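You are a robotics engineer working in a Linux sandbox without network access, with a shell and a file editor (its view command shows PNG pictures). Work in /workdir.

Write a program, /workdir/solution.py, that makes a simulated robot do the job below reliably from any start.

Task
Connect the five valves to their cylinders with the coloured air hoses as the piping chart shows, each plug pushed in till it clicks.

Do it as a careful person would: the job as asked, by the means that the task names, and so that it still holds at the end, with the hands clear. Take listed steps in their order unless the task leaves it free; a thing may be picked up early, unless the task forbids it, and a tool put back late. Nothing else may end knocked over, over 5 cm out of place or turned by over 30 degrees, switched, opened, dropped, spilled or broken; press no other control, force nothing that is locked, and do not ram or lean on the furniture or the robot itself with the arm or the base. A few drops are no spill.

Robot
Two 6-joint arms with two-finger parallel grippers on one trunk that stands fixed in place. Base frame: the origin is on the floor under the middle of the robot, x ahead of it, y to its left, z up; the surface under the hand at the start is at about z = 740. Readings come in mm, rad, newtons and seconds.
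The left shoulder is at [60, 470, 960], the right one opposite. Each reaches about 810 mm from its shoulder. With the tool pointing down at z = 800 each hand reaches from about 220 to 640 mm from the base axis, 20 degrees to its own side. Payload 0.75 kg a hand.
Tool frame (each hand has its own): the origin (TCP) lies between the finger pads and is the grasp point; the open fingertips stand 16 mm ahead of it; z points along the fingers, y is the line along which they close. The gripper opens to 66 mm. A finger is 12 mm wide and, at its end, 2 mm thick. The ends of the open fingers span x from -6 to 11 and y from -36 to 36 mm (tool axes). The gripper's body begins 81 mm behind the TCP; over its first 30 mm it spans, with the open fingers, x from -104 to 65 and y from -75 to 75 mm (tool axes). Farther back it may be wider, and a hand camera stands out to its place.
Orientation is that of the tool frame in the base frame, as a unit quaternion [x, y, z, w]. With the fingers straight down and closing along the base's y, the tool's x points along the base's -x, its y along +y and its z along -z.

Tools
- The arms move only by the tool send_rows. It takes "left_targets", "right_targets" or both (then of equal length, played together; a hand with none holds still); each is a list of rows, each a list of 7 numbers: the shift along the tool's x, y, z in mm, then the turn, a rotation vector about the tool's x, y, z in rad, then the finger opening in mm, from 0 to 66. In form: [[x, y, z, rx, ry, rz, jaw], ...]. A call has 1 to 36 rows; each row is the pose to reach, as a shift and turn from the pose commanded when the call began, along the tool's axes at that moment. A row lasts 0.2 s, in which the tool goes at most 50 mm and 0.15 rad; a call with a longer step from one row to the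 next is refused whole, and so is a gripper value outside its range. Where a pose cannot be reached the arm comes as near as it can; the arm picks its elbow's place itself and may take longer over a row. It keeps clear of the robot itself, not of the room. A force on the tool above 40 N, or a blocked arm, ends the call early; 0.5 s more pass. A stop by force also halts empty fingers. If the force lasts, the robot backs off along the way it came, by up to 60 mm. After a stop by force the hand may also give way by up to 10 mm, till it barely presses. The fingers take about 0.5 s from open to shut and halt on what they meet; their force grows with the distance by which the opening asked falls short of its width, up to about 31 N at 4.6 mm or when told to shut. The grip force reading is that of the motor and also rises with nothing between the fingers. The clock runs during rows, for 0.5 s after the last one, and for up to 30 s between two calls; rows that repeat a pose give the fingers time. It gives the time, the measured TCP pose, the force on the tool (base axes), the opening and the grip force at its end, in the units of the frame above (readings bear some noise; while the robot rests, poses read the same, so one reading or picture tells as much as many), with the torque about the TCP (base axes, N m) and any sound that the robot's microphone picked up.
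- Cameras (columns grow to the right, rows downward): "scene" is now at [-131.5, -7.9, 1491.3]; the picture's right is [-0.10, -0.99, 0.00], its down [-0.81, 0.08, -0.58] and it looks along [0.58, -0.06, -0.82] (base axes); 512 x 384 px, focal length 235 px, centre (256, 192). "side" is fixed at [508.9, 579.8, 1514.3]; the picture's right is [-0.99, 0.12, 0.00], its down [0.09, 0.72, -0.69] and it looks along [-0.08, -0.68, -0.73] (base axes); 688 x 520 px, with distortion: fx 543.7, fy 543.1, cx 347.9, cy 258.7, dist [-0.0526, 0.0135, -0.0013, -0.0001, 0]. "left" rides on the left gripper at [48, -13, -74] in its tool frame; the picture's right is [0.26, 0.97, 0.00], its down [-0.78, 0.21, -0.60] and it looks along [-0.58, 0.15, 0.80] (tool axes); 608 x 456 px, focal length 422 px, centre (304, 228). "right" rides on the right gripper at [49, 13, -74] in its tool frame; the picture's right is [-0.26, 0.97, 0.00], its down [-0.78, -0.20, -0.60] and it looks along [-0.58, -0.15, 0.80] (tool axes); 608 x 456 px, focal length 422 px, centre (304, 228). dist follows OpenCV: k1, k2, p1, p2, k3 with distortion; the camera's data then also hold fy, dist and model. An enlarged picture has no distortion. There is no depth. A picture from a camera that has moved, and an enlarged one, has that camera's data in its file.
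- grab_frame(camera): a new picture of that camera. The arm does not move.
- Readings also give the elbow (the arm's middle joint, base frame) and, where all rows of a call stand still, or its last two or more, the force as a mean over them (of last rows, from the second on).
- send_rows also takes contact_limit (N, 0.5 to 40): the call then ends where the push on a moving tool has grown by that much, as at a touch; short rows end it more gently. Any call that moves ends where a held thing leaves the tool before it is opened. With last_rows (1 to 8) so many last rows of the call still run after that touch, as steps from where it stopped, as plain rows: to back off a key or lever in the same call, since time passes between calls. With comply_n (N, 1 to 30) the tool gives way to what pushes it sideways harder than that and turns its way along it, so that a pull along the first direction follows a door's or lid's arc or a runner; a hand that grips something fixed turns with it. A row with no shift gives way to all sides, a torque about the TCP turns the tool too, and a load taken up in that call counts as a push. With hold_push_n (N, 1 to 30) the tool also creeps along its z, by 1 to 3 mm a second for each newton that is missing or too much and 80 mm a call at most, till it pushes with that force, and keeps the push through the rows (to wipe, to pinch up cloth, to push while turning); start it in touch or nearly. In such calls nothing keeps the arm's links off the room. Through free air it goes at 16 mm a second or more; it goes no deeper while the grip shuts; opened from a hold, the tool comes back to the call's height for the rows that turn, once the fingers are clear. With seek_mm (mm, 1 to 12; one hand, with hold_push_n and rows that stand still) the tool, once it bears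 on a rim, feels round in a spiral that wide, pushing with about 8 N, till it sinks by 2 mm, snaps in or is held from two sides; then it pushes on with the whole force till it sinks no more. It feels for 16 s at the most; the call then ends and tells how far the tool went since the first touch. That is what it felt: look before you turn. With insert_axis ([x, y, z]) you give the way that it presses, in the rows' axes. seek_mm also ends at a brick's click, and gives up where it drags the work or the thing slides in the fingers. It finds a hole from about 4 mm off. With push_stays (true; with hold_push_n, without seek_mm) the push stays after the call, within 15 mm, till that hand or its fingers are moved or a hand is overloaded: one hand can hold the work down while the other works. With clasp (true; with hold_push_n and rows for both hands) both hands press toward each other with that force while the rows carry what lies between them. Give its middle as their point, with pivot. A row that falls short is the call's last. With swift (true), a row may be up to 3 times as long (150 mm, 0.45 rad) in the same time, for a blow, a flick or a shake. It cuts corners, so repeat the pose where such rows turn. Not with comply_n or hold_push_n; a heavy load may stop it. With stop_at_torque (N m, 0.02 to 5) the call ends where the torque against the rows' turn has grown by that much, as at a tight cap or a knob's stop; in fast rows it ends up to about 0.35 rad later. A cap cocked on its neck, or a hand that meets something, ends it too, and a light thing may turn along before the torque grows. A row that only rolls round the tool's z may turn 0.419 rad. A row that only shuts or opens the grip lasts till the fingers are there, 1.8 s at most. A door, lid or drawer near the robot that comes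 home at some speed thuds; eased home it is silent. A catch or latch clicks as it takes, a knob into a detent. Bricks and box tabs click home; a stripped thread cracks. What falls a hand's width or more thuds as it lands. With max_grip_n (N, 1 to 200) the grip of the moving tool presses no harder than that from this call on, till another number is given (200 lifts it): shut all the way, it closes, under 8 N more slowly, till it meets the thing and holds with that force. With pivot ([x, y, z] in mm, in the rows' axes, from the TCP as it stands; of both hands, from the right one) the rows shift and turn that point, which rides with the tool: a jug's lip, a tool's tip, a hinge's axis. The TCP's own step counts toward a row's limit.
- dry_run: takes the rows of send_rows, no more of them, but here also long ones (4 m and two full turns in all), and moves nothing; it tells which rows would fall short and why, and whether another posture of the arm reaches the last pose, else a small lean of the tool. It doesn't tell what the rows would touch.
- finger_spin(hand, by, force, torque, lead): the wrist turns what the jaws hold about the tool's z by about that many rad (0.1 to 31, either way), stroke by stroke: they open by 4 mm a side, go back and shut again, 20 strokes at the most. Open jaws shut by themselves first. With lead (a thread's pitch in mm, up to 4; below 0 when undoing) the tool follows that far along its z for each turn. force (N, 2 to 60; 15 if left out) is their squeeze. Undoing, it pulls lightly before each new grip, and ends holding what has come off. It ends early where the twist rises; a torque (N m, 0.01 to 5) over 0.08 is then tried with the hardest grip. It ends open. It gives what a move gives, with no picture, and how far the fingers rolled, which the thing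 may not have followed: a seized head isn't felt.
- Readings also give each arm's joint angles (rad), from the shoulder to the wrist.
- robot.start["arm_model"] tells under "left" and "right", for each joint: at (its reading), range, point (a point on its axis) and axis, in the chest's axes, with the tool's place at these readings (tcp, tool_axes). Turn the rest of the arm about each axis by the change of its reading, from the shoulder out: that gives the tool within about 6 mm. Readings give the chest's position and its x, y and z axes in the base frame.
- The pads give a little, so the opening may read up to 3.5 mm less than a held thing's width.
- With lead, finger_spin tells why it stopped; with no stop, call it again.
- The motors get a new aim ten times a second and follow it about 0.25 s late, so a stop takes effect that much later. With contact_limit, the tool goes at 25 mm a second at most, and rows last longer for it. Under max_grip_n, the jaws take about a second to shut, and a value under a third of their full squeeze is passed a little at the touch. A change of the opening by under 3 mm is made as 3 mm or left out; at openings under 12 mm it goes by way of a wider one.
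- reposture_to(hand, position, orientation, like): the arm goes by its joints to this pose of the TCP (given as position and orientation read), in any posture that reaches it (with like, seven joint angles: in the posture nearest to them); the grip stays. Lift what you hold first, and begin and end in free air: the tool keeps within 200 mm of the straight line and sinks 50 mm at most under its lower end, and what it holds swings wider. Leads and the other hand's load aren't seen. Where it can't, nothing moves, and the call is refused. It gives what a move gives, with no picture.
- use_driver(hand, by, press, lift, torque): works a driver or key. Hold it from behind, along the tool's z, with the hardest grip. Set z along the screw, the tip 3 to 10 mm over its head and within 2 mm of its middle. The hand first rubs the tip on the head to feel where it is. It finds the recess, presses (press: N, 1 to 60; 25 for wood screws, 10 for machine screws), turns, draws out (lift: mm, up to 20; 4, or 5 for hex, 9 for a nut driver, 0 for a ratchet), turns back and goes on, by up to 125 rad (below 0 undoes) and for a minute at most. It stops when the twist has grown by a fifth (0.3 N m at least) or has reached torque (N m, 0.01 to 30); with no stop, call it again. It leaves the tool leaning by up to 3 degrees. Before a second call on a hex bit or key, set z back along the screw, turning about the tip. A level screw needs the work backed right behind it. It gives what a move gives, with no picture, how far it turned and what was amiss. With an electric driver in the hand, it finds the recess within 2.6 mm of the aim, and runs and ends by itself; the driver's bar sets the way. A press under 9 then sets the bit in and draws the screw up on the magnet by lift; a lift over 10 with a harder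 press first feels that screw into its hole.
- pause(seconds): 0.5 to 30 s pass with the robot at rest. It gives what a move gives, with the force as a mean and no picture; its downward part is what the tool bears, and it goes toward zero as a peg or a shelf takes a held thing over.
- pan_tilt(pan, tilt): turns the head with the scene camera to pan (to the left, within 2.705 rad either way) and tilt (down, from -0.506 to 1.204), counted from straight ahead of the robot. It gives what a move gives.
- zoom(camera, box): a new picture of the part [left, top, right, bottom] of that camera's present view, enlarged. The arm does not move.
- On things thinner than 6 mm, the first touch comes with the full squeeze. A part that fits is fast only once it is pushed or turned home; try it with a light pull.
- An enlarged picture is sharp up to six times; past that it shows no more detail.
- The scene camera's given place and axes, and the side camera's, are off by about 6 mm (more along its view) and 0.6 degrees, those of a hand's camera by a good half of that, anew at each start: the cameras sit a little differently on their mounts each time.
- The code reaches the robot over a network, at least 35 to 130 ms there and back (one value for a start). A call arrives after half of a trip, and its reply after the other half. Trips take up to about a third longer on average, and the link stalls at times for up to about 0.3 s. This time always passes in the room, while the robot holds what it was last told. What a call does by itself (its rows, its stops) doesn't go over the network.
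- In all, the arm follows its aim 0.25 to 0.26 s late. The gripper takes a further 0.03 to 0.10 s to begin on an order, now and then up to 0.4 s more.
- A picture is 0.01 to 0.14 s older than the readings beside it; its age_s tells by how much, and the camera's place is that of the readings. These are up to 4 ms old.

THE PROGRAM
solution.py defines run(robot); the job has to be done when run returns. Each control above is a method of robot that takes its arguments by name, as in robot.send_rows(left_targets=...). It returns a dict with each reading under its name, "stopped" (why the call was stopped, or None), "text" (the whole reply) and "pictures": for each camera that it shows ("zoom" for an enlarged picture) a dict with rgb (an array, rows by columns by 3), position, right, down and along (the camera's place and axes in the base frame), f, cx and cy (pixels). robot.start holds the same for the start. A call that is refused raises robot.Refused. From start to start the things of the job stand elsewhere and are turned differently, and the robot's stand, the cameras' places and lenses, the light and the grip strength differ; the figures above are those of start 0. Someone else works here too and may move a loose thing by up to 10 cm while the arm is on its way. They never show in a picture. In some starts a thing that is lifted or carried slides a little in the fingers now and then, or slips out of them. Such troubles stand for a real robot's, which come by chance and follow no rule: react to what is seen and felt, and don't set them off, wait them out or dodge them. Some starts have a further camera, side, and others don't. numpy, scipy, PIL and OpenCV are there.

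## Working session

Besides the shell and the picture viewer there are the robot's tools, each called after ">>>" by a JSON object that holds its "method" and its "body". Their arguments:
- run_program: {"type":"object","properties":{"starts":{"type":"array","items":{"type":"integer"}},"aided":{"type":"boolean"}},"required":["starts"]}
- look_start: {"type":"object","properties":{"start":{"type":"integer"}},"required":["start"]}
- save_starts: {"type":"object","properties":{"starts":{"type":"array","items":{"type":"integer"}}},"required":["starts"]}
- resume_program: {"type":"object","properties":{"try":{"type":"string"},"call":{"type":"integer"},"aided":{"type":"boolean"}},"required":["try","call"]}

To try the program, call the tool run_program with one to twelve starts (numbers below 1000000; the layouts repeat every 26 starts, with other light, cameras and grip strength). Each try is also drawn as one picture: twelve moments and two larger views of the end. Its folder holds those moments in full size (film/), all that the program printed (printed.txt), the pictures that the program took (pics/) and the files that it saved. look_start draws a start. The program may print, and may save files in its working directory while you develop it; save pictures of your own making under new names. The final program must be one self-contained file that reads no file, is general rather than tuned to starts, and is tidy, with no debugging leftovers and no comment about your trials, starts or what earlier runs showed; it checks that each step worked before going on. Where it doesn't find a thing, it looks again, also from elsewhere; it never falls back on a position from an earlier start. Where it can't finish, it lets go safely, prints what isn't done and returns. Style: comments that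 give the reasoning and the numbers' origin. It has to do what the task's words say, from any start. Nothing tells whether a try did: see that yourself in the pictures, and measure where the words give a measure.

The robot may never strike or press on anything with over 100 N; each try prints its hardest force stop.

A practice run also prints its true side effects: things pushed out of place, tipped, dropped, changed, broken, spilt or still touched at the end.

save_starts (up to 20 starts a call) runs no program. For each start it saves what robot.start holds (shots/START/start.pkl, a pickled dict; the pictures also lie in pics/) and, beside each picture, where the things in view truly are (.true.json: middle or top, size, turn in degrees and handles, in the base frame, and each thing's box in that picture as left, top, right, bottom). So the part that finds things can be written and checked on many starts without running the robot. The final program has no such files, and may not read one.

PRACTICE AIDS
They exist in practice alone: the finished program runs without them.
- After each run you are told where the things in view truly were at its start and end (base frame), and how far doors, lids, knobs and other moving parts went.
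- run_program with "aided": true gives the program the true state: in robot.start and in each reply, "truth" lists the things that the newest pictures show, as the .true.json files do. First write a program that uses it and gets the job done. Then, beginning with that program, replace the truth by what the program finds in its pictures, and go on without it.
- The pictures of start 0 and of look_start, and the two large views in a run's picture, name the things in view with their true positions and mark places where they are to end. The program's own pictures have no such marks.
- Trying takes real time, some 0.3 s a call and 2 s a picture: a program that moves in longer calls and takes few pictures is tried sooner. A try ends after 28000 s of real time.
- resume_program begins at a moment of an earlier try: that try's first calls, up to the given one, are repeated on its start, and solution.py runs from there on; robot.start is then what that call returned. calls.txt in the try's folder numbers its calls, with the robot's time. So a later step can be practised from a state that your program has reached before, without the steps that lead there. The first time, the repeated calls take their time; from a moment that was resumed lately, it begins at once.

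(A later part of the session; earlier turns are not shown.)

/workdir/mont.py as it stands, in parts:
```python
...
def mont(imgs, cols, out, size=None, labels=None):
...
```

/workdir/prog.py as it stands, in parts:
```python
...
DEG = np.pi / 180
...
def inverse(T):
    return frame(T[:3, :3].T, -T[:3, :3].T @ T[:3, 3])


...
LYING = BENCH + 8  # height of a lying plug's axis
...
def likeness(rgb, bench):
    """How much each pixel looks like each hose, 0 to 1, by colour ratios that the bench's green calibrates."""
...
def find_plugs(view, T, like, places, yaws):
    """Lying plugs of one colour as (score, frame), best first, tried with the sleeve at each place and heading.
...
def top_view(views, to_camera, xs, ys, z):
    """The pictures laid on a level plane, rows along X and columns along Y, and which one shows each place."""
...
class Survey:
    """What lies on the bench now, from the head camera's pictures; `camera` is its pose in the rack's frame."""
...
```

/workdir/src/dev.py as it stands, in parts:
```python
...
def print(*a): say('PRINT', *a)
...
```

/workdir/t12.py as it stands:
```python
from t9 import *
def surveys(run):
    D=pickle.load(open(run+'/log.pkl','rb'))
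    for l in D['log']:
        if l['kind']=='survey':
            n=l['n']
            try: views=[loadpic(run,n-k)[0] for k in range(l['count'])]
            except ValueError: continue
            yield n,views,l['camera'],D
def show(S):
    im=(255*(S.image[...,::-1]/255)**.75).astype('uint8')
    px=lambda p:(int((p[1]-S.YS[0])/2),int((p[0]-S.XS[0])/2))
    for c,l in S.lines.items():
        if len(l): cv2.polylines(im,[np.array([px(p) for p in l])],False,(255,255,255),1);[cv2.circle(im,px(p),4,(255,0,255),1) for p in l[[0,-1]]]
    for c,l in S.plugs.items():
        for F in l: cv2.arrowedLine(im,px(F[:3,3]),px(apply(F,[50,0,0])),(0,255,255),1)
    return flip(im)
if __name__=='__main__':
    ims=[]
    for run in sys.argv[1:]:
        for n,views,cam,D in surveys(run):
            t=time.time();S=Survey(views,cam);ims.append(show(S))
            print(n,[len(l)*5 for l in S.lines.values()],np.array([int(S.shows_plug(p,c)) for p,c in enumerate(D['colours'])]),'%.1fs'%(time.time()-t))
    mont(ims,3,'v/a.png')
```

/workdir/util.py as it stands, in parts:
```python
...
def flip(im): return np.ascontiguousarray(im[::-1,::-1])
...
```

>>> {"method": "run_program", "body": {"starts": [57,58,59,61,83,84,85,87]}}

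```text
start 57: the program ran to its end; ended at 1337 s after 881 calls; force stops 0; side effects: none; picture: runs/033_start57/film.png
truly, at the start (base frame, mm): red air hose middle [425.0, -186.0, 745.0]; red hose plug middle [427.0, 41.0, 748.0], turned 2.0 degrees; red hose plug middle [423.0, -412.0, 748.0], turned 179.0 degrees; blue air hose middle [341.0, -33.0, 745.0]; blue hose plug middle [352.0, 192.0, 747.0], turned 180.0 degrees; blue hose plug middle [285.0, -246.0, 748.0], turned -38.0 degrees; yellow air hose middle [462.0, -147.0, 745.0]; yellow hose plug middle [465.0, 80.0, 748.0], turned 179.0 degrees; yellow hose plug middle [459.0, -373.0, 748.0], turned 179.0 degrees; black air hose middle [345.0, -194.0, 747.0]; black hose plug middle [504.0, -59.0, 747.0], turned 115.0 degrees; black hose plug middle [284.0, -400.0, 747.0], turned -1.0 degrees; green air hose middle [409.0, -91.0, 745.0]; green hose plug middle [419.0, 135.0, 748.0], turned 177.0 degrees; green hose plug middle [400.0, -318.0, 748.0], turned 176.0 degrees
truly, at the end (base frame, mm): red air hose middle [416.0, 77.0, 762.0]; red hose plug middle [531.0, 4.0, 780.0], turned -87.0 degrees; red hose plug middle [531.0, 155.0, 780.0], turned 91.0 degrees; blue air hose middle [422.0, -144.0, 761.0]; blue hose plug middle [531.0, -245.0, 780.0], turned 145.0 degrees; blue hose plug middle [531.0, -38.0, 780.0], turned 87.0 degrees; yellow air hose middle [417.0, 4.0, 762.0]; yellow hose plug middle [531.0, -80.0, 780.0], turned 90.0 degrees; yellow hose plug middle [531.0, 85.0, 780.0], turned 90.0 degrees; black air hose middle [429.0, -244.0, 760.0]; black hose plug middle [531.0, -375.0, 780.0], turned 86.0 degrees; black hose plug middle [531.0, -122.0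, 780.0], turned 93.0 degrees; green air hose middle [416.0, -231.0, 763.0]; green hose plug middle [531.0, -164.0, 780.0], turned -90.0 degrees; green hose plug middle [531.0, -310.0, 780.0], turned -88.0 degrees; red tape gun middle [457.0, 370.0, 769.0], turned 7.0 degrees
seated 10 steps 21 cpu 179 real 1499

start 58: the program ran to its end; ended at 996 s after 648 calls; force stops 0; side effects: none; picture: runs/033_start58/film.png
truly, at the start (base frame, mm): red air hose middle [492.0, -9.0, 748.0]; red hose plug middle [453.0, 213.0, 747.0], turned 12.0 degrees; red hose plug middle [524.0, -232.0, 748.0], turned -162.0 degrees; blue air hose middle [300.0, -53.0, 745.0]; blue hose plug middle [318.0, 173.0, 748.0], turned -4.0 degrees; blue hose plug middle [283.0, -278.0, 748.0], turned 175.0 degrees; yellow air hose middle [436.0, -11.0, 746.0]; yellow hose plug middle [503.0, 202.0, 748.0], turned -36.0 degrees; yellow hose plug middle [425.0, -235.0, 747.0], turned -174.0 degrees; black air hose middle [333.0, -183.0, 745.0]; black hose plug middle [326.0, 43.0, 748.0], turned -179.0 degrees; black hose plug middle [340.0, -409.0, 748.0], turned -179.0 degrees; green air hose middle [503.0, -140.0, 745.0]; green hose plug middle [520.0, 84.0, 747.0], turned -10.0 degrees; green hose plug middle [483.0, -364.0, 747.0], turned 174.0 degrees
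truly, at the end (base frame, mm): red air hose middle [416.0, 85.0, 764.0]; red hose plug middle [531.0, 4.0, 780.0], turned -88.0 degrees; red hose plug middle [531.0, 156.0, 780.0], turned -92.0 degrees; blue air hose middle [421.0, -139.0, 769.0]; blue hose plug middle [531.0, -245.0, 780.0], turned -86.0 degrees; blue hose plug middle [531.0, -38.0, 780.0], turned -93.0 degrees; yellow air hose middle [418.0, 7.0, 761.0]; yellow hose plug middle [531.0, -80.0, 780.0], turned -90.0 degrees; yellow hose plug middle [531.0, 85.0, 780.0], turned -91.0 degrees; black air hose middle [427.0, -245.0, 769.0]; black hose plug middle [531.0, -375.0, 780.0], turned 91.0 degrees; black hose plug middle [531.0, -122.0, 780.0], turned 92.0 degrees; green air hose middle [417.0, -232.0, 761.0]; green hose plug middle [531.0, -310.0, 780.0], turned -85.0 degrees; green hose plug middle [531.0, -164.0, 780.0], turned -92.0 degrees; red tape gun middle [458.0, 377.0, 769.0], turned 5.0 degrees
seated 10 steps 14 cpu 77 real 1057

start 59: the program ran to its end; ended at 1125 s after 801 calls; force stops 0; side effects: none; picture: runs/033_start59/film.png
truly, at the start (base frame, mm): red air hose middle [505.0, -123.0, 746.0]; red hose plug middle [534.0, 99.0, 747.0], turned 168.0 degrees; red hose plug middle [510.0, -349.0, 747.0], turned 2.0 degrees; blue air hose middle [307.0, 45.0, 745.0]; blue hose plug middle [335.0, 270.0, 748.0], turned -7.0 degrees; blue hose plug middle [278.0, -179.0, 748.0], turned 172.0 degrees; yellow air hose middle [497.0, 44.0, 745.0]; yellow hose plug middle [496.0, 270.0, 748.0], turned 179.0 degrees; yellow hose plug middle [482.0, -180.0, 748.0], turned -60.0 degrees; black air hose middle [349.0, 65.0, 745.0]; black hose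 plug middle [373.0, 290.0, 748.0], turned 156.0 degrees; black hose plug middle [334.0, -161.0, 748.0], turned 175.0 degrees; green air hose middle [373.0, -55.0, 745.0]; green hose plug middle [380.0, 170.0, 748.0], turned 172.0 degrees; green hose plug middle [377.0, -282.0, 748.0], turned -179.0 degrees; red tape gun middle [459.0, 427.0, 769.0], turned 5.0 degrees
truly, at the end (base frame, mm): red air hose middle [416.0, 134.0, 763.0]; red hose plug middle [531.0, 54.0, 780.0], turned 90.0 degrees; red hose plug middle [531.0, 205.0, 780.0], turned 88.0 degrees; blue air hose middle [421.0, -89.0, 765.0]; blue hose plug middle [531.0, -195.0, 780.0], turned 87.0 degrees; blue hose plug middle [531.0, 12.0, 780.0], turned -90.0 degrees; yellow air hose middle [417.0, 57.0, 762.0]; yellow hose plug middle [531.0, -30.0, 780.0], turned 89.0 degrees; yellow hose plug middle [531.0, 135.0, 780.0], turned 91.0 degrees; black air hose middle [428.0, -196.0, 766.0]; black hose plug middle [531.0, -325.0, 780.0], turned -88.0 degrees; black hose plug middle [531.0, -72.0, 780.0], turned -91.0 degrees; green air hose middle [417.0, -182.0, 760.0]; green hose plug middle [531.0, -260.0, 780.0], turned 89.0 degrees; green hose plug middle [531.0, -114.0, 780.0], turned 100.0 degrees; red tape gun middle [459.0, 426.0, 769.0], turned 6.0 degrees
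seated 10 steps 16 cpu 76 real 1214

start 61: the program ran to its end; ended at 965 s after 651 calls; force stops 0; side effects: none; picture: runs/033_start61/film.png
truly, at the start (base frame, mm): red air hose middle [377.0, -9.0, 745.0]; red hose plug middle [350.0, 215.0, 747.0], turned -178.0 degrees; red hose plug middle [440.0, -226.0, 747.0], turned 19.0 degrees; blue air hose middle [283.0, -89.0, 745.0]; blue hose plug middle [276.0, 137.0, 748.0], turned 2.0 degrees; blue hose plug middle [291.0, -316.0, 748.0], turned -178.0 degrees; yellow air hose middle [508.0, -53.0, 745.0]; yellow hose plug middle [509.0, 173.0, 748.0], turned 179.0 degrees; yellow hose plug middle [507.0, -280.0, 748.0], turned 179.0 degrees; black air hose middle [388.0, 70.0, 746.0]; black hose plug middle [425.0, 292.0, 748.0], turned -10.0 degrees; black hose plug middle [324.0, -147.0, 747.0], turned 161.0 degrees; green air hose middle [426.0, -69.0, 745.0]; green hose plug middle [382.0, 149.0, 747.0], turned 18.0 degrees; green hose plug middle [398.0, -289.0, 747.0], turned 164.0 degrees; red tape gun middle [459.0, 427.0, 769.0], turned 5.0 degrees
truly, at the end (base frame, mm): red air hose middle [415.0, 120.0, 775.0]; red hose plug middle [531.0, 53.0, 780.0], turned 91.0 degrees; red hose plug middle [531.0, 205.0, 780.0], turned 91.0 degrees; blue air hose middle [421.0, -90.0, 763.0]; blue hose plug middle [531.0, -195.0, 780.0], turned 67.0 degrees; blue hose plug middle [531.0, 12.0, 780.0], turned -94.0 degrees; yellow air hose middle [418.0, 56.0, 761.0]; yellow hose plug middle [531.0, -30.0, 780.0], turned -88.0 degrees; yellow hose plug middle [531.0, 135.0, 780.0], turned -90.0 degrees; black air hose middle [340.0, 49.0, 756.0]; black hose plug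 middle [356.0, -32.0, 750.0], turned -12.0 degrees; black hose plug middle [176.0, 102.0, 666.0], turned 176.0 degrees; green air hose middle [417.0, -182.0, 761.0]; green hose plug middle [531.0, -260.0, 780.0], turned -87.0 degrees; green hose plug middle [531.0, -114.0, 780.0], turned -92.0 degrees; red tape gun middle [459.0, 425.0, 769.0], turned 6.0 degrees
Traceback (most recent call last):
  File "solution.py", line 2216, in run
    job.work()
    ~~~~~~~~^^
  File "solution.py", line 2078, in work
    raise Setback('no loose plug can be seen or reached')
<run_path>.Setback: no loose plug can be seen or reached

seated 8 steps 16 cpu 91 real 1076

start 83: the program ran to its end; ended at 1094 s after 751 calls; force stops 0; side effects: none; picture: runs/033_start83/film.png
truly, at the start (base frame, mm): red air hose middle [425.0, -186.0, 745.0]; red hose plug middle [427.0, 41.0, 748.0], turned 2.0 degrees; red hose plug middle [423.0, -412.0, 748.0], turned 179.0 degrees; blue air hose middle [341.0, -33.0, 745.0]; blue hose plug middle [352.0, 192.0, 747.0], turned 180.0 degrees; blue hose plug middle [285.0, -246.0, 748.0], turned -38.0 degrees; yellow air hose middle [462.0, -147.0, 745.0]; yellow hose plug middle [465.0, 80.0, 748.0], turned 179.0 degrees; yellow hose plug middle [459.0, -373.0, 748.0], turned 179.0 degrees; black air hose middle [345.0, -194.0, 747.0]; black hose plug middle [504.0, -59.0, 747.0], turned 115.0 degrees; black hose plug middle [284.0, -400.0, 747.0], turned -1.0 degrees; green air hose middle [409.0, -91.0, 745.0]; green hose plug middle [419.0, 135.0, 748.0], turned 177.0 degrees; green hose plug middle [400.0, -318.0, 748.0], turned 176.0 degrees
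truly, at the end (base frame, mm): red air hose middle [417.0, 84.0, 761.0]; red hose plug middle [531.0, 4.0, 780.0], turned -92.0 degrees; red hose plug middle [531.0, 155.0, 780.0], turned 93.0 degrees; blue air hose middle [421.0, -138.0, 766.0]; blue hose plug middle [531.0, -245.0, 780.0], turned 89.0 degrees; blue hose plug middle [531.0, -38.0, 780.0], turned 92.0 degrees; yellow air hose middle [417.0, 5.0, 764.0]; yellow hose plug middle [531.0, -80.0, 780.0], turned -90.0 degrees; yellow hose plug middle [531.0, 85.0, 780.0], turned -91.0 degrees; black air hose middle [429.0, -245.0, 761.0]; black hose plug middle [531.0, -375.0, 780.0], turned 86.0 degrees; black hose plug middle [531.0, -122.0, 780.0], turned 92.0 degrees; green air hose middle [416.0, -234.0, 762.0]; green hose plug middle [531.0, -164.0, 780.0], turned -88.0 degrees; green hose plug middle [531.0, -310.0, 780.0], turned -90.0 degrees; red tape gun middle [457.0, 374.0, 769.0], turned 6.0 degrees
seated 10 steps 17 cpu 108 real 1201

start 84: the program ran to its end; ended at 1098 s after 780 calls; force stops 0; side effects: none; picture: runs/033_start84/film.png
truly, at the start (base frame, mm): red air hose middle [492.0, -9.0, 748.0]; red hose plug middle [453.0, 213.0, 747.0], turned 12.0 degrees; red hose plug middle [524.0, -232.0, 748.0], turned -162.0 degrees; blue air hose middle [300.0, -53.0, 745.0]; blue hose plug middle [318.0, 173.0, 748.0], turned -4.0 degrees; blue hose plug middle [283.0, -278.0, 748.0], turned 175.0 degrees; yellow air hose middle [436.0, -11.0, 746.0]; yellow hose plug middle [503.0, 202.0, 748.0], turned -36.0 degrees; yellow hose plug middle [425.0, -235.0, 747.0], turned -174.0 degrees; black air hose middle [333.0, -183.0, 745.0]; black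 hose plug middle [326.0, 43.0, 748.0], turned -179.0 degrees; black hose plug middle [340.0, -409.0, 748.0], turned -179.0 degrees; green air hose middle [503.0, -140.0, 745.0]; green hose plug middle [520.0, 84.0, 747.0], turned -10.0 degrees; green hose plug middle [483.0, -364.0, 747.0], turned 174.0 degrees
truly, at the end (base frame, mm): red air hose middle [416.0, 84.0, 763.0]; red hose plug middle [531.0, 4.0, 780.0], turned -90.0 degrees; red hose plug middle [531.0, 156.0, 780.0], turned -151.0 degrees; blue air hose middle [420.0, -139.0, 768.0]; blue hose plug middle [531.0, -245.0, 780.0], turned -83.0 degrees; blue hose plug middle [531.0, -38.0, 780.0], turned -93.0 degrees; yellow air hose middle [418.0, 6.0, 761.0]; yellow hose plug middle [531.0, -80.0, 780.0], turned -88.0 degrees; yellow hose plug middle [531.0, 85.0, 780.0], turned -90.0 degrees; black air hose middle [428.0, -246.0, 767.0]; black hose plug middle [532.0, -375.0, 780.0], turned -91.0 degrees; black hose plug middle [531.0, -122.0, 780.0], turned -90.0 degrees; green air hose middle [417.0, -233.0, 761.0]; green hose plug middle [531.0, -310.0, 780.0], turned -86.0 degrees; green hose plug middle [531.0, -164.0, 780.0], turned -92.0 degrees; red tape gun middle [458.0, 377.0, 769.0], turned 5.0 degrees
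seated 10 steps 16 cpu 83 real 1235

start 85: the program ran to its end; ended at 1094 s after 798 calls; force stops 0; side effects: none; picture: runs/033_start85/film.png
truly, at the start (base frame, mm): red air hose middle [505.0, -123.0, 746.0]; red hose plug middle [534.0, 99.0, 747.0], turned 168.0 degrees; red hose plug middle [510.0, -349.0, 747.0], turned 2.0 degrees; blue air hose middle [307.0, 45.0, 745.0]; blue hose plug middle [335.0, 270.0, 748.0], turned -7.0 degrees; blue hose plug middle [278.0, -179.0, 748.0], turned 172.0 degrees; yellow air hose middle [497.0, 44.0, 745.0]; yellow hose plug middle [496.0, 270.0, 748.0], turned 179.0 degrees; yellow hose plug middle [482.0, -180.0, 748.0], turned -60.0 degrees; black air hose middle [349.0, 65.0, 745.0]; black hose plug middle [373.0, 290.0, 748.0], turned 156.0 degrees; black hose plug middle [334.0, -161.0, 748.0], turned 175.0 degrees; green air hose middle [373.0, -55.0, 745.0]; green hose plug middle [380.0, 170.0, 748.0], turned 172.0 degrees; green hose plug middle [377.0, -282.0, 748.0], turned -179.0 degrees
truly, at the end (base frame, mm): red air hose middle [416.0, 133.0, 763.0]; red hose plug middle [531.0, 54.0, 780.0], turned 90.0 degrees; red hose plug middle [531.0, 205.0, 780.0], turned 88.0 degrees; blue air hose middle [421.0, -87.0, 765.0]; blue hose plug middle [531.0, -195.0, 780.0], turned 87.0 degrees; blue hose plug middle [531.0, 12.0, 780.0], turned -91.0 degrees; yellow air hose middle [417.0, 56.0, 763.0]; yellow hose plug middle [531.0, -30.0, 780.0], turned 88.0 degrees; yellow hose plug middle [531.0, 135.0, 780.0], turned 90.0 degrees; black air hose middle [428.0, -195.0, 766.0]; black hose plug middle [531.0, -325.0, 780.0], turned -91.0 degrees; black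 hose plug middle [531.0, -72.0, 780.0], turned -92.0 degrees; green air hose middle [417.0, -182.0, 760.0]; green hose plug middle [531.0, -260.0, 780.0], turned 89.0 degrees; green hose plug middle [531.0, -114.0, 780.0], turned 103.0 degrees; red tape gun middle [457.0, 419.0, 769.0], turned 7.0 degrees
seated 10 steps 16 cpu 75 real 1200

start 87: the program ran to its end; ended at 1231 s after 850 calls; force stops 0; side effects: none; picture: runs/033_start87/film.png
truly, at the start (base frame, mm): red air hose middle [377.0, -9.0, 745.0]; red hose plug middle [350.0, 215.0, 747.0], turned -178.0 degrees; red hose plug middle [440.0, -226.0, 747.0], turned 19.0 degrees; blue air hose middle [283.0, -89.0, 745.0]; blue hose plug middle [276.0, 137.0, 748.0], turned 2.0 degrees; blue hose plug middle [291.0, -316.0, 748.0], turned -178.0 degrees; yellow air hose middle [508.0, -53.0, 745.0]; yellow hose plug middle [509.0, 173.0, 748.0], turned 179.0 degrees; yellow hose plug middle [507.0, -280.0, 748.0], turned 179.0 degrees; black air hose middle [388.0, 70.0, 746.0]; black hose plug middle [425.0, 292.0, 748.0], turned -10.0 degrees; black hose plug middle [324.0, -147.0, 747.0], turned 161.0 degrees; green air hose middle [426.0, -69.0, 745.0]; green hose plug middle [382.0, 149.0, 747.0], turned 18.0 degrees; green hose plug middle [398.0, -289.0, 747.0], turned 164.0 degrees
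truly, at the end (base frame, mm): red air hose middle [423.0, 101.0, 768.0]; red hose plug middle [531.0, 54.0, 780.0], turned 92.0 degrees; red hose plug middle [531.0, 205.0, 780.0], turned 91.0 degrees; blue air hose middle [420.0, -90.0, 767.0]; blue hose plug middle [531.0, -195.0, 780.0], turned 89.0 degrees; blue hose plug middle [531.0, 12.0, 780.0], turned 91.0 degrees; yellow air hose middle [417.0, 54.0, 761.0]; yellow hose plug middle [531.0, -30.0, 780.0], turned 85.0 degrees; yellow hose plug middle [531.0, 135.0, 780.0], turned 91.0 degrees; black air hose middle [379.0, -183.0, 768.0]; black hose plug middle [392.0, -322.0, 753.0], turned -128.0 degrees; black hose plug middle [531.0, -72.0, 780.0], turned -90.0 degrees; green air hose middle [417.0, -183.0, 761.0]; green hose plug middle [531.0, -260.0, 780.0], turned -87.0 degrees; green hose plug middle [531.0, -114.0, 780.0], turned -93.0 degrees; red tape gun middle [458.0, 428.0, 769.0], turned 4.0 degrees
seated 9 steps 26 cpu 117 real 1300
```

```bash
cd /workdir; ./sum.sh runs/033_start{57,61,87} | cut -c1-200 | grep -v '^$'
```

```text
== runs/033_start57
31 R black D [-256 -326] -90 l40 r0 cr 0.00 c-45 PLUG far [-150 -382] <heard: thud> + OK
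81 R black LIFT [-151 -384] -75 l40 r0 cr 0.65 c-103 !something is in the way of a finger
103 R black LIFT [-148 -384] -75 l20 r0 cr 0.66 c-78 !something is in the way of a finger
125 R black LIFT [-180 -208] -102 l0 r0 BARE cr 0.00 c-28 LAY [-175 -195] -102 SWING
149 R black LIFT [-149 -371] -74 l40 r-12 cr 0.40 c6 PLUG x + OK
214 R blue B [-170 -469] -79 l15 r0 BARE cr 0.00 c229 LAY [-167 -389] -79 
236 R blue B [-167 -465] -91 l40 r0 cr 0.00 c47 PLUG far [-150 -298] + OK
287 R blue L3 [-164 -287] -71 l40 r0 cr 0.00 c-200 PLUG + OK
329 L red A [-116 120] 89 l0 r0 cr 0.65 c262 LAY [-167 240] 89 
  PIN right green [-131 -225 -31] yaw -74 pitch 0 lean 20 roll 0 cost 13 !it is not where it was
372 L yellow C [-80 157] 86 l0 r0 cr 0.00 c259 LAY [-115 277] 86 
393 L yellow C [-113 276] 95 l40 r-12 cr 0.00 c107 PLUG far [-150 340] x x !staged
465 R yellow C [-14 0 0] 0 l40 r0 cr 0.00 c0 PLUG + OK
492 L yellow L2 [-177 335] 78 l40 r0 cr 0.00 c-200 PLUG x !staged
532 L yellow L2 [-14 165 0] 0 l40 r0 cr 0.00 c0 PLUG + OK
  PIN right green [-130 -226 -31] yaw -73 pitch 0 lean 20 roll 0 cost 21 !it is not where it was
  PIN right green [-127 -32 -31] yaw 95 pitch 0 lean 0 roll 0 BARE cost  !something is in the way of a finger
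  PIN right green [-126 -32 -31] yaw 94 pitch 0 lean 0 roll 0 BARE cost 
606 L red A [-169 244] 94 l40 r-12 cr 0.00 c331 PLUG far [-130 354] x !staged
661 L red A [-14 84 0] 0 l40 r0 cr 0.00 c10 PLUG + OK
686 L red L1 [-195 408] 81 l40 r12 cr 0.00 c-179 PLUG + OK
728 R green E [-135 -226] -84 l40 r0 cr 1.00 c264 !something is in the way of a finger
750 R green E [-130 -232] -84 l0 r0 cr 1.00 c232 !something is in the way of a finger
772 R green E [-128 213] 85 l40 r0 cr 0.00 c254 PLUG far [-150 -424] x + OK
839 R green L4 [-158 -420] -75 l40 r0 cr 0.00 c-194 PLUG + OK
== runs/033_start61
31 L yellow C [-30 201] 89 l0 r36 back cr 0.00 c-33 LAY [-167 321] 89 
57 L yellow C [-168 320] 88 l40 r0 cr 0.00 c-59 PLUG far [-150 340] + OK
107 L yellow L2 [-142 330] 74 l40 r0 cr 0.00 c-200 PLUG + OK
  PIN left red [-191 244 -31] yaw 95 pitch 0 lean 20 roll 0 cost 0
160 R green E [-141 -257] -100 l40 r0 cr 0.00 c261 PLUG far [-150 -424] + OK
216 R green L4 [-168 -412] -72 l40 r0 cr 0.00 c-200 PLUG + OK
259 R black D [-219 -170] -111 l0 r0 BARE cr 0.00 c276 LAY [-219 -90] -111 
281 R blue B [-248 -288] -88 l40 r0 cr 0.00 c291 PLUG far [-150 -298] x !staged
328 L blue B [-14 42 0] 0 l40 r0 cr 0.00 c4 PLUG + OK
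353 R blue L3 [-180 -293] -81 l40 r0 cr 0.00 c-200 PLUG x !staged
394 R blue L3 [-14 -165 0] 0 l40 r0 cr 0.00 c0 PLUG x + OK
  PIN right black [-219 -93 -31] yaw -118 pitch 0 lean 0 roll 0 BARE cos
454 L red A [-190 243] 94 l40 r0 cr 0.00 c398 PLUG far [-130 354] x !staged
504 L red A [-14 84 0] 0 l40 r0 cr 0.00 c0 PLUG + OK
530 L red L1 [-205 405] 81 l40 r12 cr 0.00 c-178 PLUG + OK
574 L black D [-104 212] 78 l0 r0 BARE cr 0.00 c1042 LAY [-115 52] 78 
595 L black D [-84 143] 100 l15 r0 back BARE cr 0.00 c1193 LAY [-193 -16] 100 
618 L black LIFT [-115 49] -43 l0 r0 BARE cr 0.60 c552 !the fingers shut to 0 mm
== runs/033_start87
31 L yellow C [-31 201] 92 l0 r36 back cr 0.00 c-29 LAY [-167 321] 92 
57 L yellow C [-166 321] 99 l40 r0 cr 0.00 c-2 PLUG far [-150 340] + OK
110 L yellow L2 [-131 325] 68 l40 r0 cr 0.71 c-107 PLUG + OK
  PIN left red [-191 244 -31] yaw 95 pitch 0 lean 20 roll 0 cost 0
171 R green E [-141 -257] -101 l40 r0 cr 0.00 c261 PLUG far [-150 -424] + OK
227 R green L4 [-172 -416] -75 l40 r0 cr 0.00 c-200 PLUG + OK
269 R blue B [-248 -287] -88 l40 r0 cr 0.00 c286 PLUG far [-150 -298] x !staged
318 L blue B [-14 42 0] 0 l40 r0 cr 0.00 c9 PLUG + OK
345 R blue L3 [-166 -295] -72 l40 r0 cr 0.00 c-200 PLUG x !staged
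386 R blue L3 [-14 -165 0] 0 l40 r0 cr 0.00 c0 PLUG x x + OK
462 L red A [-189 243] 96 l40 r0 cr 0.00 c136 PLUG far [-130 354] x !staged
523 L red A [-14 84 0] 0 l40 r0 cr 0.00 c0 PLUG + OK
547 L red L1 [-213 406] 87 l40 r0 cr 0.00 c-183 !it lies awkwardly
556 L red L1 [-211 406] 79 l40 r18 cr 0.00 c-114 LAY [-193 326] 79 
579 L red L1 [-258 165] 160 l0 r0 back BARE cr 0.00 c-23 LAY [-175 229] 102 SWING
603 L red L1 [-182 408] 69 l40 r24 cr 0.00 c-122 PLUG + OK
647 L black D [-107 204] 70 l0 r0 BARE cr 0.00 c1038 LAY [-167 4] 70 
668 R black D [-256 -213] -108 l40 r0 cr 0.00 c96 PLUG far [-150 -382] + OK
716 R black LIFT [-188 -240] -30 l40 r-12 cr 0.00 c-169 !it is not where it was
727 R black LIFT [-188 -240] -30 l20 r0 cr 0.00 c-146 !it is not where it was
738 R black LIFT [-221 -220] -32 l0 r0 BARE cr 0.00 c-93 LAY [-141 -260] -32 
761 R black LIFT [-121 -281] -24 l40 r0 cr 0.00 c-144 !it is not where it was
772 R black LIFT [-121 -281] -24 l40 r-12 cr 0.00 c-2 !it is not where it was
783 R black LIFT [-121 -281] -24 l20 r0 cr 0.00 c56 !it is not where it was
794 R black LIFT [-160 -267] -23 l0 r0 BARE cr 0.00 c175 LAY [-219 -147] -23 
815 R black LIFT [-189 -172] -18 l20 r0 cr 1.00 c206 LAY [-141 -292] -18 
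839 R black LIFT [-141 -297] -42 l40 r0 cr 0.00 c106 !it is not where it was
```

```bash
cd /workdir && ./sum.sh runs/033_start{58,59,83,84,85} | cut -c1-200 | grep -v '^$' | grep -v "c-\?[0-9]* PLUG\( far \[[-0-9 ]*\]\)\?\( x\)\? + OK$"
```

```text
== runs/033_start58
31 R green E [-58 -283] -95 l0 r18 cr 0.00 c48 LAY [-115 -283] -95 
  PIN left red [-75 291 -31] yaw 96 pitch 0 lean 20 roll 0 cost 5
252 L red A [-75 291] 94 l40 r-24 cr 0.00 c143 PLUG far [-130 354] x !staged
330 L red L1 [-194 405] 80 l40 r12 cr 0.00 c-186 PLUG x !staged
397 R black D [-196 -331] -87 l40 r0 cr 0.00 c211 PLUG far [-150 -382] x !staged
470 R black LIFT [-159 -376] -71 l40 r0 cr 0.00 c-188 PLUG x x + OK
== runs/033_start59
31 R green E [-162 -251] -86 l40 r0 cr 0.00 c169 PLUG far [-150 -424] x x + OK
293 R blue B [-260 -150] -94 l40 r0 cr 0.00 c257 PLUG far [-150 -298] x !staged
368 R blue L3 [-199 -292] -82 l40 r0 cr 0.00 c-200 PLUG x !staged
435 L yellow C [-44 298] 87 l40 r-24 cr 0.00 c507 !something is in the way of a finger
455 L yellow C [-41 298] 89 l20 r0 back cr 0.00 c-3 LAY [-115 298] 89 
476 L red A [-38 137] 88 l0 r36 back cr 0.00 c123 LAY [-167 217] 88 
  PIN right red [-95 -9 -31] yaw 118 pitch 0 lean 0 roll 0 BARE cost 60
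512 L yellow C [-132 342] 112 l40 r-12 cr 0.00 c304 PLUG far [-150 340] x x !staged
609 L yellow L2 [-177 337] 78 l40 r0 cr 0.00 c-200 PLUG x x + OK
== runs/033_start83
31 R black D [-256 -326] -90 l40 r0 cr 0.00 c-46 PLUG far [-150 -382] <heard: thud> + OK
124 L red A [-113 120] 91 l0 r0 cr 0.01 c214 LAY [-167 240] 91 
267 R green E [-131 -50] -85 l0 r0 BARE cr 0.00 c284 LAY [-193 -170] -85 
289 R green E [-142 87] 77 l40 r0 cr 0.07 c63 PLUG far [-125 -429] x x x x !staged
418 R green L4 [-145 -426] -69 l40 r0 cr 0.00 c-194 PLUG x !staged
483 L yellow C [-79 157] 88 l0 r0 cr 0.00 c288 LAY [-115 157] 63 
504 L yellow C [-139 81] 72 l0 r0 BARE cr 0.00 c217 LAY [-219 121] 72 
525 L yellow C [-218 223] 93 l40 r0 cr 0.00 c156 PLUG far [-150 340] x x !staged
== runs/033_start84
31 R green E [-58 -284] -96 l0 r18 cr 0.00 c51 LAY [-115 -284] -96 
  PIN left red [-77 290 -31] yaw 97 pitch 0 lean 20 roll 0 cost 5
258 L red A [-73 285] 95 l40 r-24 cr 0.00 c158 !something is in the way of a finger
278 L red A [-71 285] 93 l20 r-18 cr 0.00 c64 LAY [-115 325] 93 
304 L red A [-115 323] 97 l40 r0 cr 0.00 c13 PLUG far [-130 354] x !staged
383 L red L1 [-198 408] 82 l40 r12 cr 0.00 c-180 PLUG x !staged
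475 R black D [-203 -331] -87 l40 r0 cr 0.00 c215 PLUG far [-150 -382] x x x !staged
582 R black LIFT [-186 -372] -76 l40 r0 cr 0.00 c-188 PLUG x x + OK
== runs/033_start85
238 R blue B [-261 -150] -95 l40 r0 cr 0.00 c267 PLUG far [-150 -298] x x x !staged
352 R blue L3 [-192 -293] -83 l40 r0 cr 0.00 c-200 PLUG x !staged
442 L yellow C [-44 298] 88 l40 r-24 cr 0.00 c499 !something is in the way of a finger
462 L yellow C [-40 298] 88 l20 r0 back cr 0.00 c-15 LAY [-115 298] 88 
483 L red A [-29 138] 83 l0 r36 back cr 0.00 c109 LAY [-141 218] 83 
  PIN right red [-97 16 -31] yaw 118 pitch 0 lean 15 roll 0 BARE cost 72
519 L yellow C [-130 342] 113 l40 r-12 cr 0.00 c282 PLUG far [-150 340] x !staged
574 R yellow C [-14 0 0] 0 l40 r0 cr 0.00 c0 PLUG x x + OK
```

```bash
cd /workdir && cat mont.py | head -20; ls runs/033_start61/*survey*| tr '\n' ' '; python3 mont.py v/a.png 3 $(ls runs/033_start61/d*_survey.jpg | sed -n '5,7p;12p;14,18p')
```

```text
import cv2, numpy as np, sys
def mont(imgs, cols, out, size=None, labels=None):
    ims=[]
    for i,im in enumerate(imgs):
        if isinstance(im,str): im=cv2.imread(im)
        if im is None: im=np.zeros((100,100,3),np.uint8)
        if size: im=cv2.resize(im,size,interpolation=cv2.INTER_AREA if im.shape[1]>size[0] else cv2.INTER_CUBIC)
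        im=im.copy()
        if labels: cv2.putText(im,str(labels[i]),(4,16),0,0.55,(0,255,255),2)
        ims.append(im)
    h=max(i.shape[0] for i in ims); w=max(i.shape[1] for i in ims)
    rows=(len(ims)+cols-1)//cols
    M=np.zeros((rows*h,cols*w,3),np.uint8)
    for i,im in enumerate(ims):
        r,c=divmod(i,cols); M[r*h:r*h+im.shape[0],c*w:c*w+im.shape[1]]=im
    cv2.imwrite(out,M)
if __name__=='__main__':
    mont(sys.argv[3:],int(sys.argv[2]),sys.argv[1],labels=[s.split('/')[-1][:-4] for s in sys.argv[3:]])
runs/033_start61/d0007_survey.jpg runs/033_start61/d0031_survey.jpg runs/033_start61/d0057_survey.jpg runs/033_start61/d0107_survey.jpg runs/033_start61/d0149_survey.jpg runs/033_start61/d0216_survey.jpg runs/033_start61/d0259_survey.jpg runs/033_start61/d0281_survey.jpg runs/033_start61/d0328_survey.jpg runs/033_start61/d0353_survey.jpg runs/033_start61/d0394_survey.jpg runs/033_start61/d0444_survey.jpg runs/033_start61/d0504_survey.jpg runs/033_start61/d0530_survey.jpg runs/033_start61/d0574_survey.jpg runs/033_start61/d0595_survey.jpg runs/033_start61/d0618_survey.jpg runs/033_start61/d0635_survey.jpg 
```

View /workdir/v/a.png

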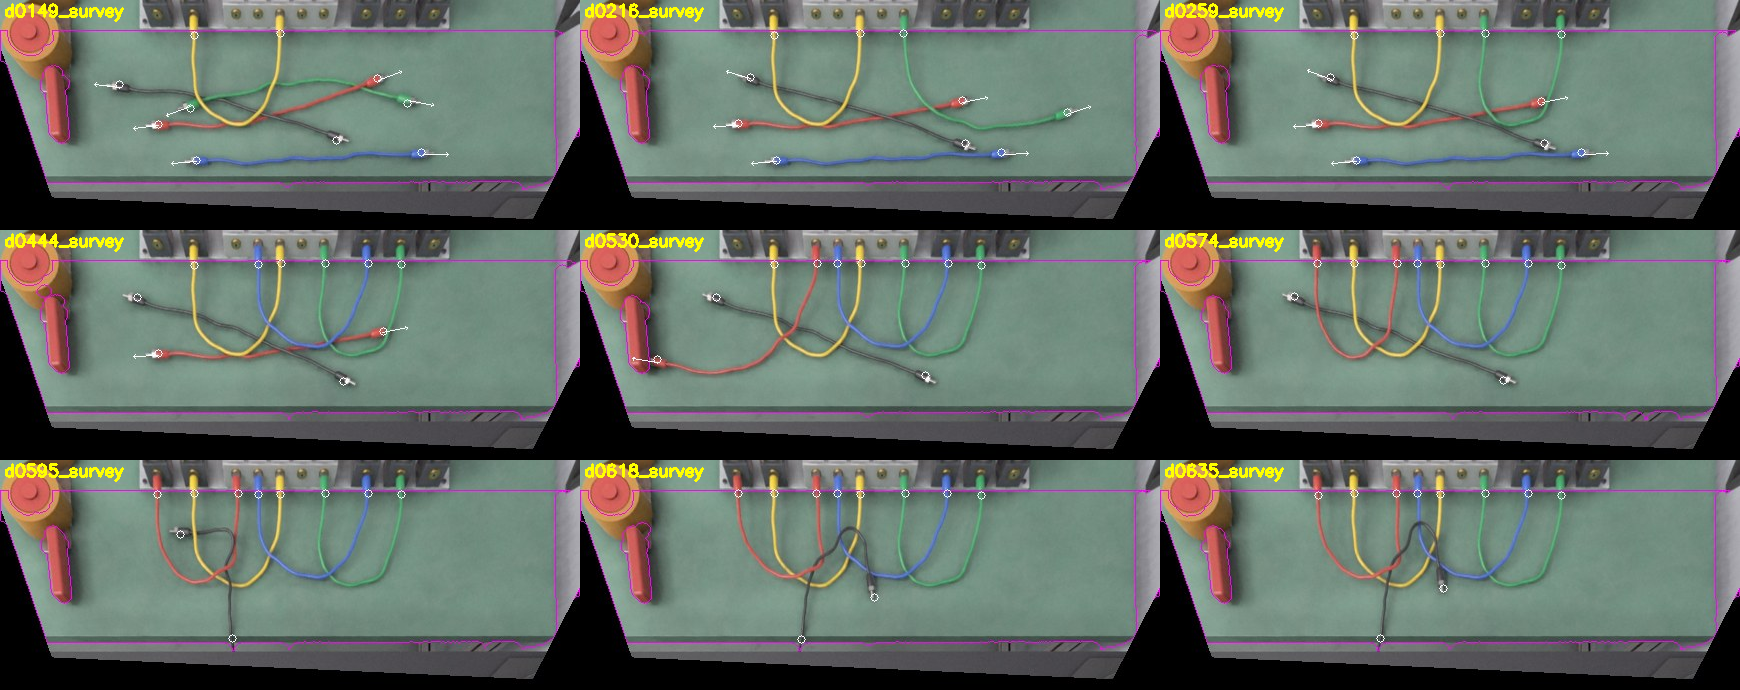

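```bash
cd /workdir && cat > t45.py <<'E'
from t13 import *
ims=[]
for a in sys.argv[1:]:
    run,want=a.split(':');want=list(map(int,want.split(',')))
    for n,views,cam,D in surveys('runs/'+run):
        if n in want:
            S=Survey(views,cam);l=S.lines['black']
            for e in (l[0],l[-1]):
                xs,ys=e[0]+np.arange(-40,40,.4),e[1]+np.arange(-50,50,.4)
                im,_=top_view(views,inverse(cam),xs,ys,LYING)
                like=likeness(im,S.bench)['black'];lg=np.log((im+10)/(S.bench+10))
                g=np.clip(-lg[...,1]*255,0,255);u=np.clip(-(lg[...,1]-lg[...,0])*500,0,255)
                ims+= [flip((255*(im[...,::-1]/255)**.75).astype('uint8'))]+[flip(np.uint8(np.dstack([x]*3))) for x in (like*255,g,u)]
            core = (cv2.blur(np.float32(S.hoses['black']), (5, 5)) > .7)
            print(run,n,'bench',S.bench,len(l),core.sum(),[[round(s,2) for s,_ in find_plugs(v,S.T,likeness(v.rgb,S.bench)['black'],S.grid[core],np.arange(0,360,6)*DEG)] for v in views])
mont(ims,8,'v/a.png')
E
python3 t45.py 033_start61:444,149 033_start87:647 033_start58:31
```

```text
033_start61 149 bench [ 90.24 119.26 103.22] 94 519 [[np.float32(0.74), np.float32(0.65), np.float32(0.63), np.float32(0.6)], [np.float32(1.0), np.float32(0.6), np.float32(0.6), np.float32(0.59)], [np.float32(1.25), np.float32(0.98), np.float32(0.97), np.float32(0.89)]]
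033_start61 444 bench [ 88.62 117.34 102.03] 92 524 [[np.float32(0.86), np.float32(0.79), np.float32(0.76), np.float32(0.75)], [np.float32(0.85), np.float32(0.79), np.float32(0.78), np.float32(0.67)], [np.float32(0.96), np.float32(0.94), np.float32(0.91), np.float32(0.86)]]
033_start87 647 bench [ 77.53 106.47  91.51] 92 581 [[np.float32(0.67), np.float32(0.63), np.float32(0.61)], [np.float32(1.02), np.float32(0.82), np.float32(0.71), np.float32(0.67)], [np.float32(1.0), np.float32(0.94), np.float32(0.85), np.float32(0.83)]]
033_start58 31 bench [ 77.72 102.55  81.88] 95 554 [[np.float32(1.33), np.float32(0.96), np.float32(0.7), np.float32(0.63)], [np.float32(1.27), np.float32(0.7), np.float32(0.58), np.float32(0.54)], [np.float32(1.28), np.float32(0.88), np.float32(0.85), np.float32(0.83)]]
```

View /workdir/v/a.png

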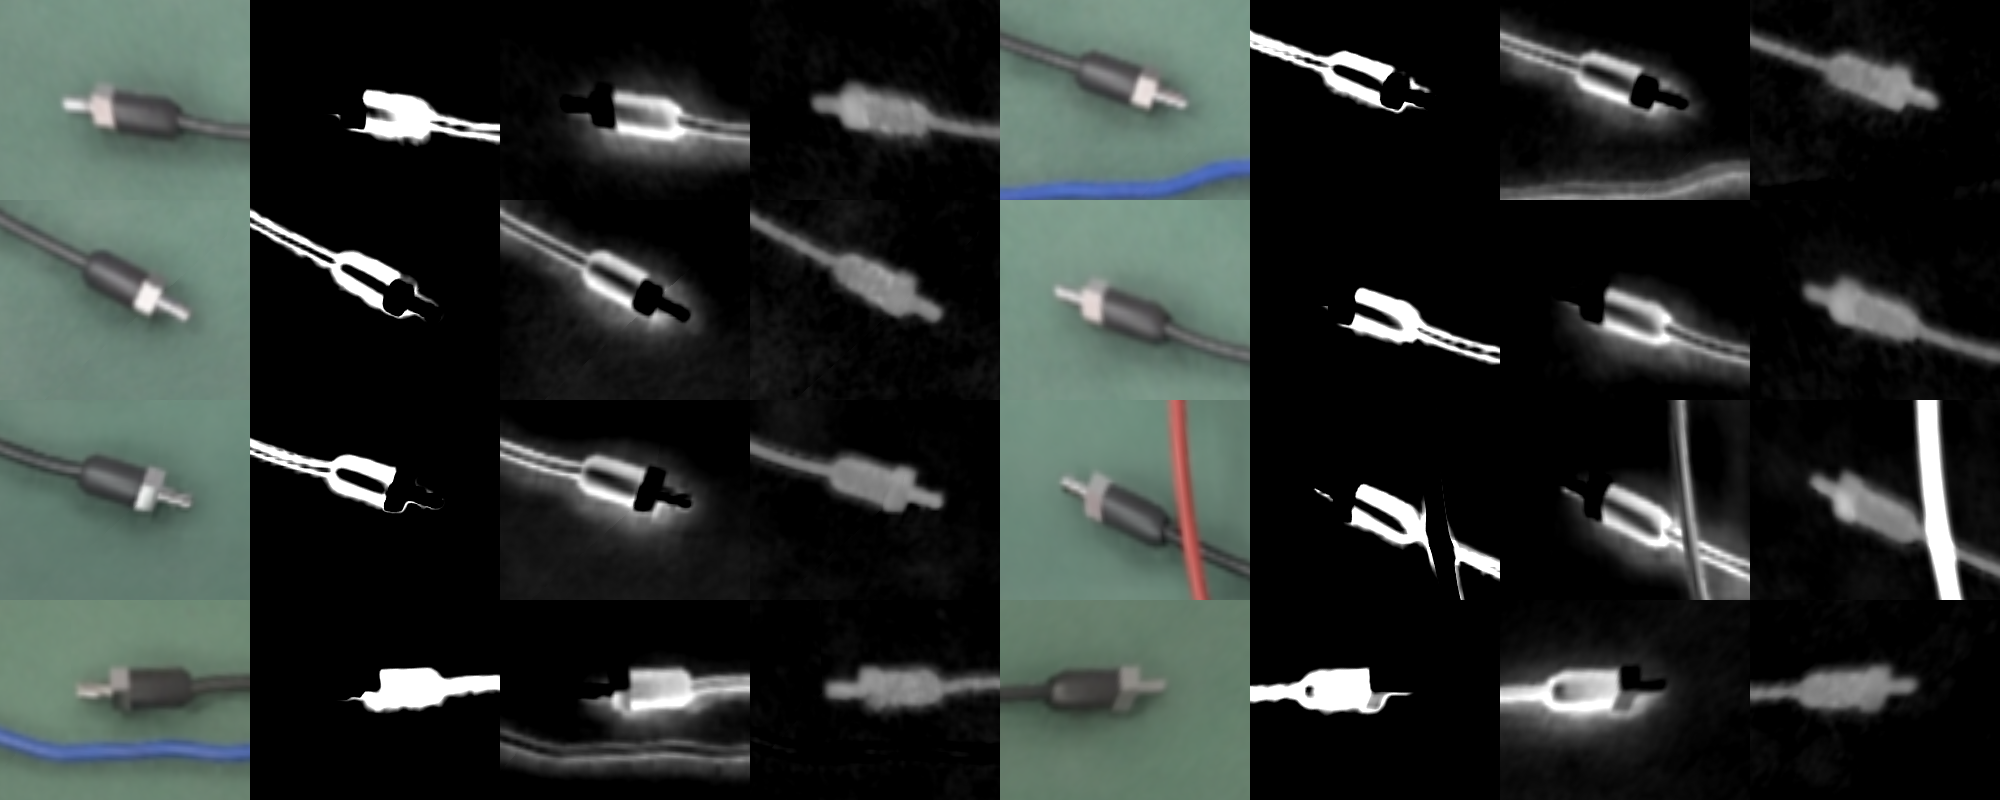

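```bash
cd /workdir && awk -F'[][ ]' '$2>=716 && $2<=850' runs/033_start87/dev.txt | grep "search\|TAKE" | sed 's/  */ /g' | cut -c1-110 | head -16; python3 mont.py v/a.png 3 runs/033_start87/d0716_survey.jpg $(ls runs/033_start87/d07[12]*_spot.jpg | head -2) runs/033_start87/d0761_survey.jpg $(ls runs/033_start87/d076*_spot.jpg | head -2) $(ls runs/033_start57/d03[56]*_s*.jpg | head -3)
```

```text
[716 1054s] TAKE right black LIFT [-188.1 -240. -31.3] yaw -30 pitch 0.0 lean 40 roll -12 crowd 0.00 cost -169
[718 1059s] search share 0.24 x [-0.1 -1.7 -2.7] [-18.7 2.4 -1. ]
[720 1061s] search share 0.46 x [-7.1 -0.9 -1.4] [-20.5 1.3 3.1]
[727 1070s] TAKE right black LIFT [-188.1 -240. -31.3] yaw -30 pitch 0.0 lean 20 roll 0 crowd 0.00 cost -146
[729 1075s] search share 0.33 x [-0. 0.3 -2.6] [-6.1 2.6 10.1]
[731 1077s] search share 0.49 x [-1.7 0.1 -3. ] [-22.7 2.8 0.3]
[738 1085s] TAKE right black LIFT [-221.4 -220.9 -31.3] yaw -32 pitch 0.0 lean 0 roll 0 BARE crowd 0.00 cost -
[761 1112s] TAKE right black LIFT [-121.7 -281.3 -31.3] yaw -24 pitch 0.0 lean 40 roll 0 crowd 0.00 cost -144
[763 1118s] search share 0.32 x [ 0. 0.5 -1.8] [-29.4 2.4 5. ]
[765 1120s] search share 0.47 x [-4.8 0.4 -1.2] [-20.8 0.2 3.2]
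[772 1128s] TAKE right black LIFT [-121.7 -281.3 -31.3] yaw -24 pitch 0.0 lean 40 roll -12 crowd 0.00 cost -2
[774 1133s] search share 0.29 x [ 1.1 -1. -1.5] [10.4 0. -2.1]
[776 1135s] search share 0.45 x [-6.2 0.2 -3.1] [29.5 0.2 0.8]
[783 1143s] TAKE right black LIFT [-121.7 -281.3 -31.3] yaw -24 pitch 0.0 lean 20 roll 0 crowd 0.00 cost 56
[785 1147s] search share 0.29 x [1.7 1.7 0.8] [-2.2 0.9 5.4]
[787 1149s] search share 0.45 x [-3.5 1.1 -0.6] [-27.1 1.3 -1.1]
```

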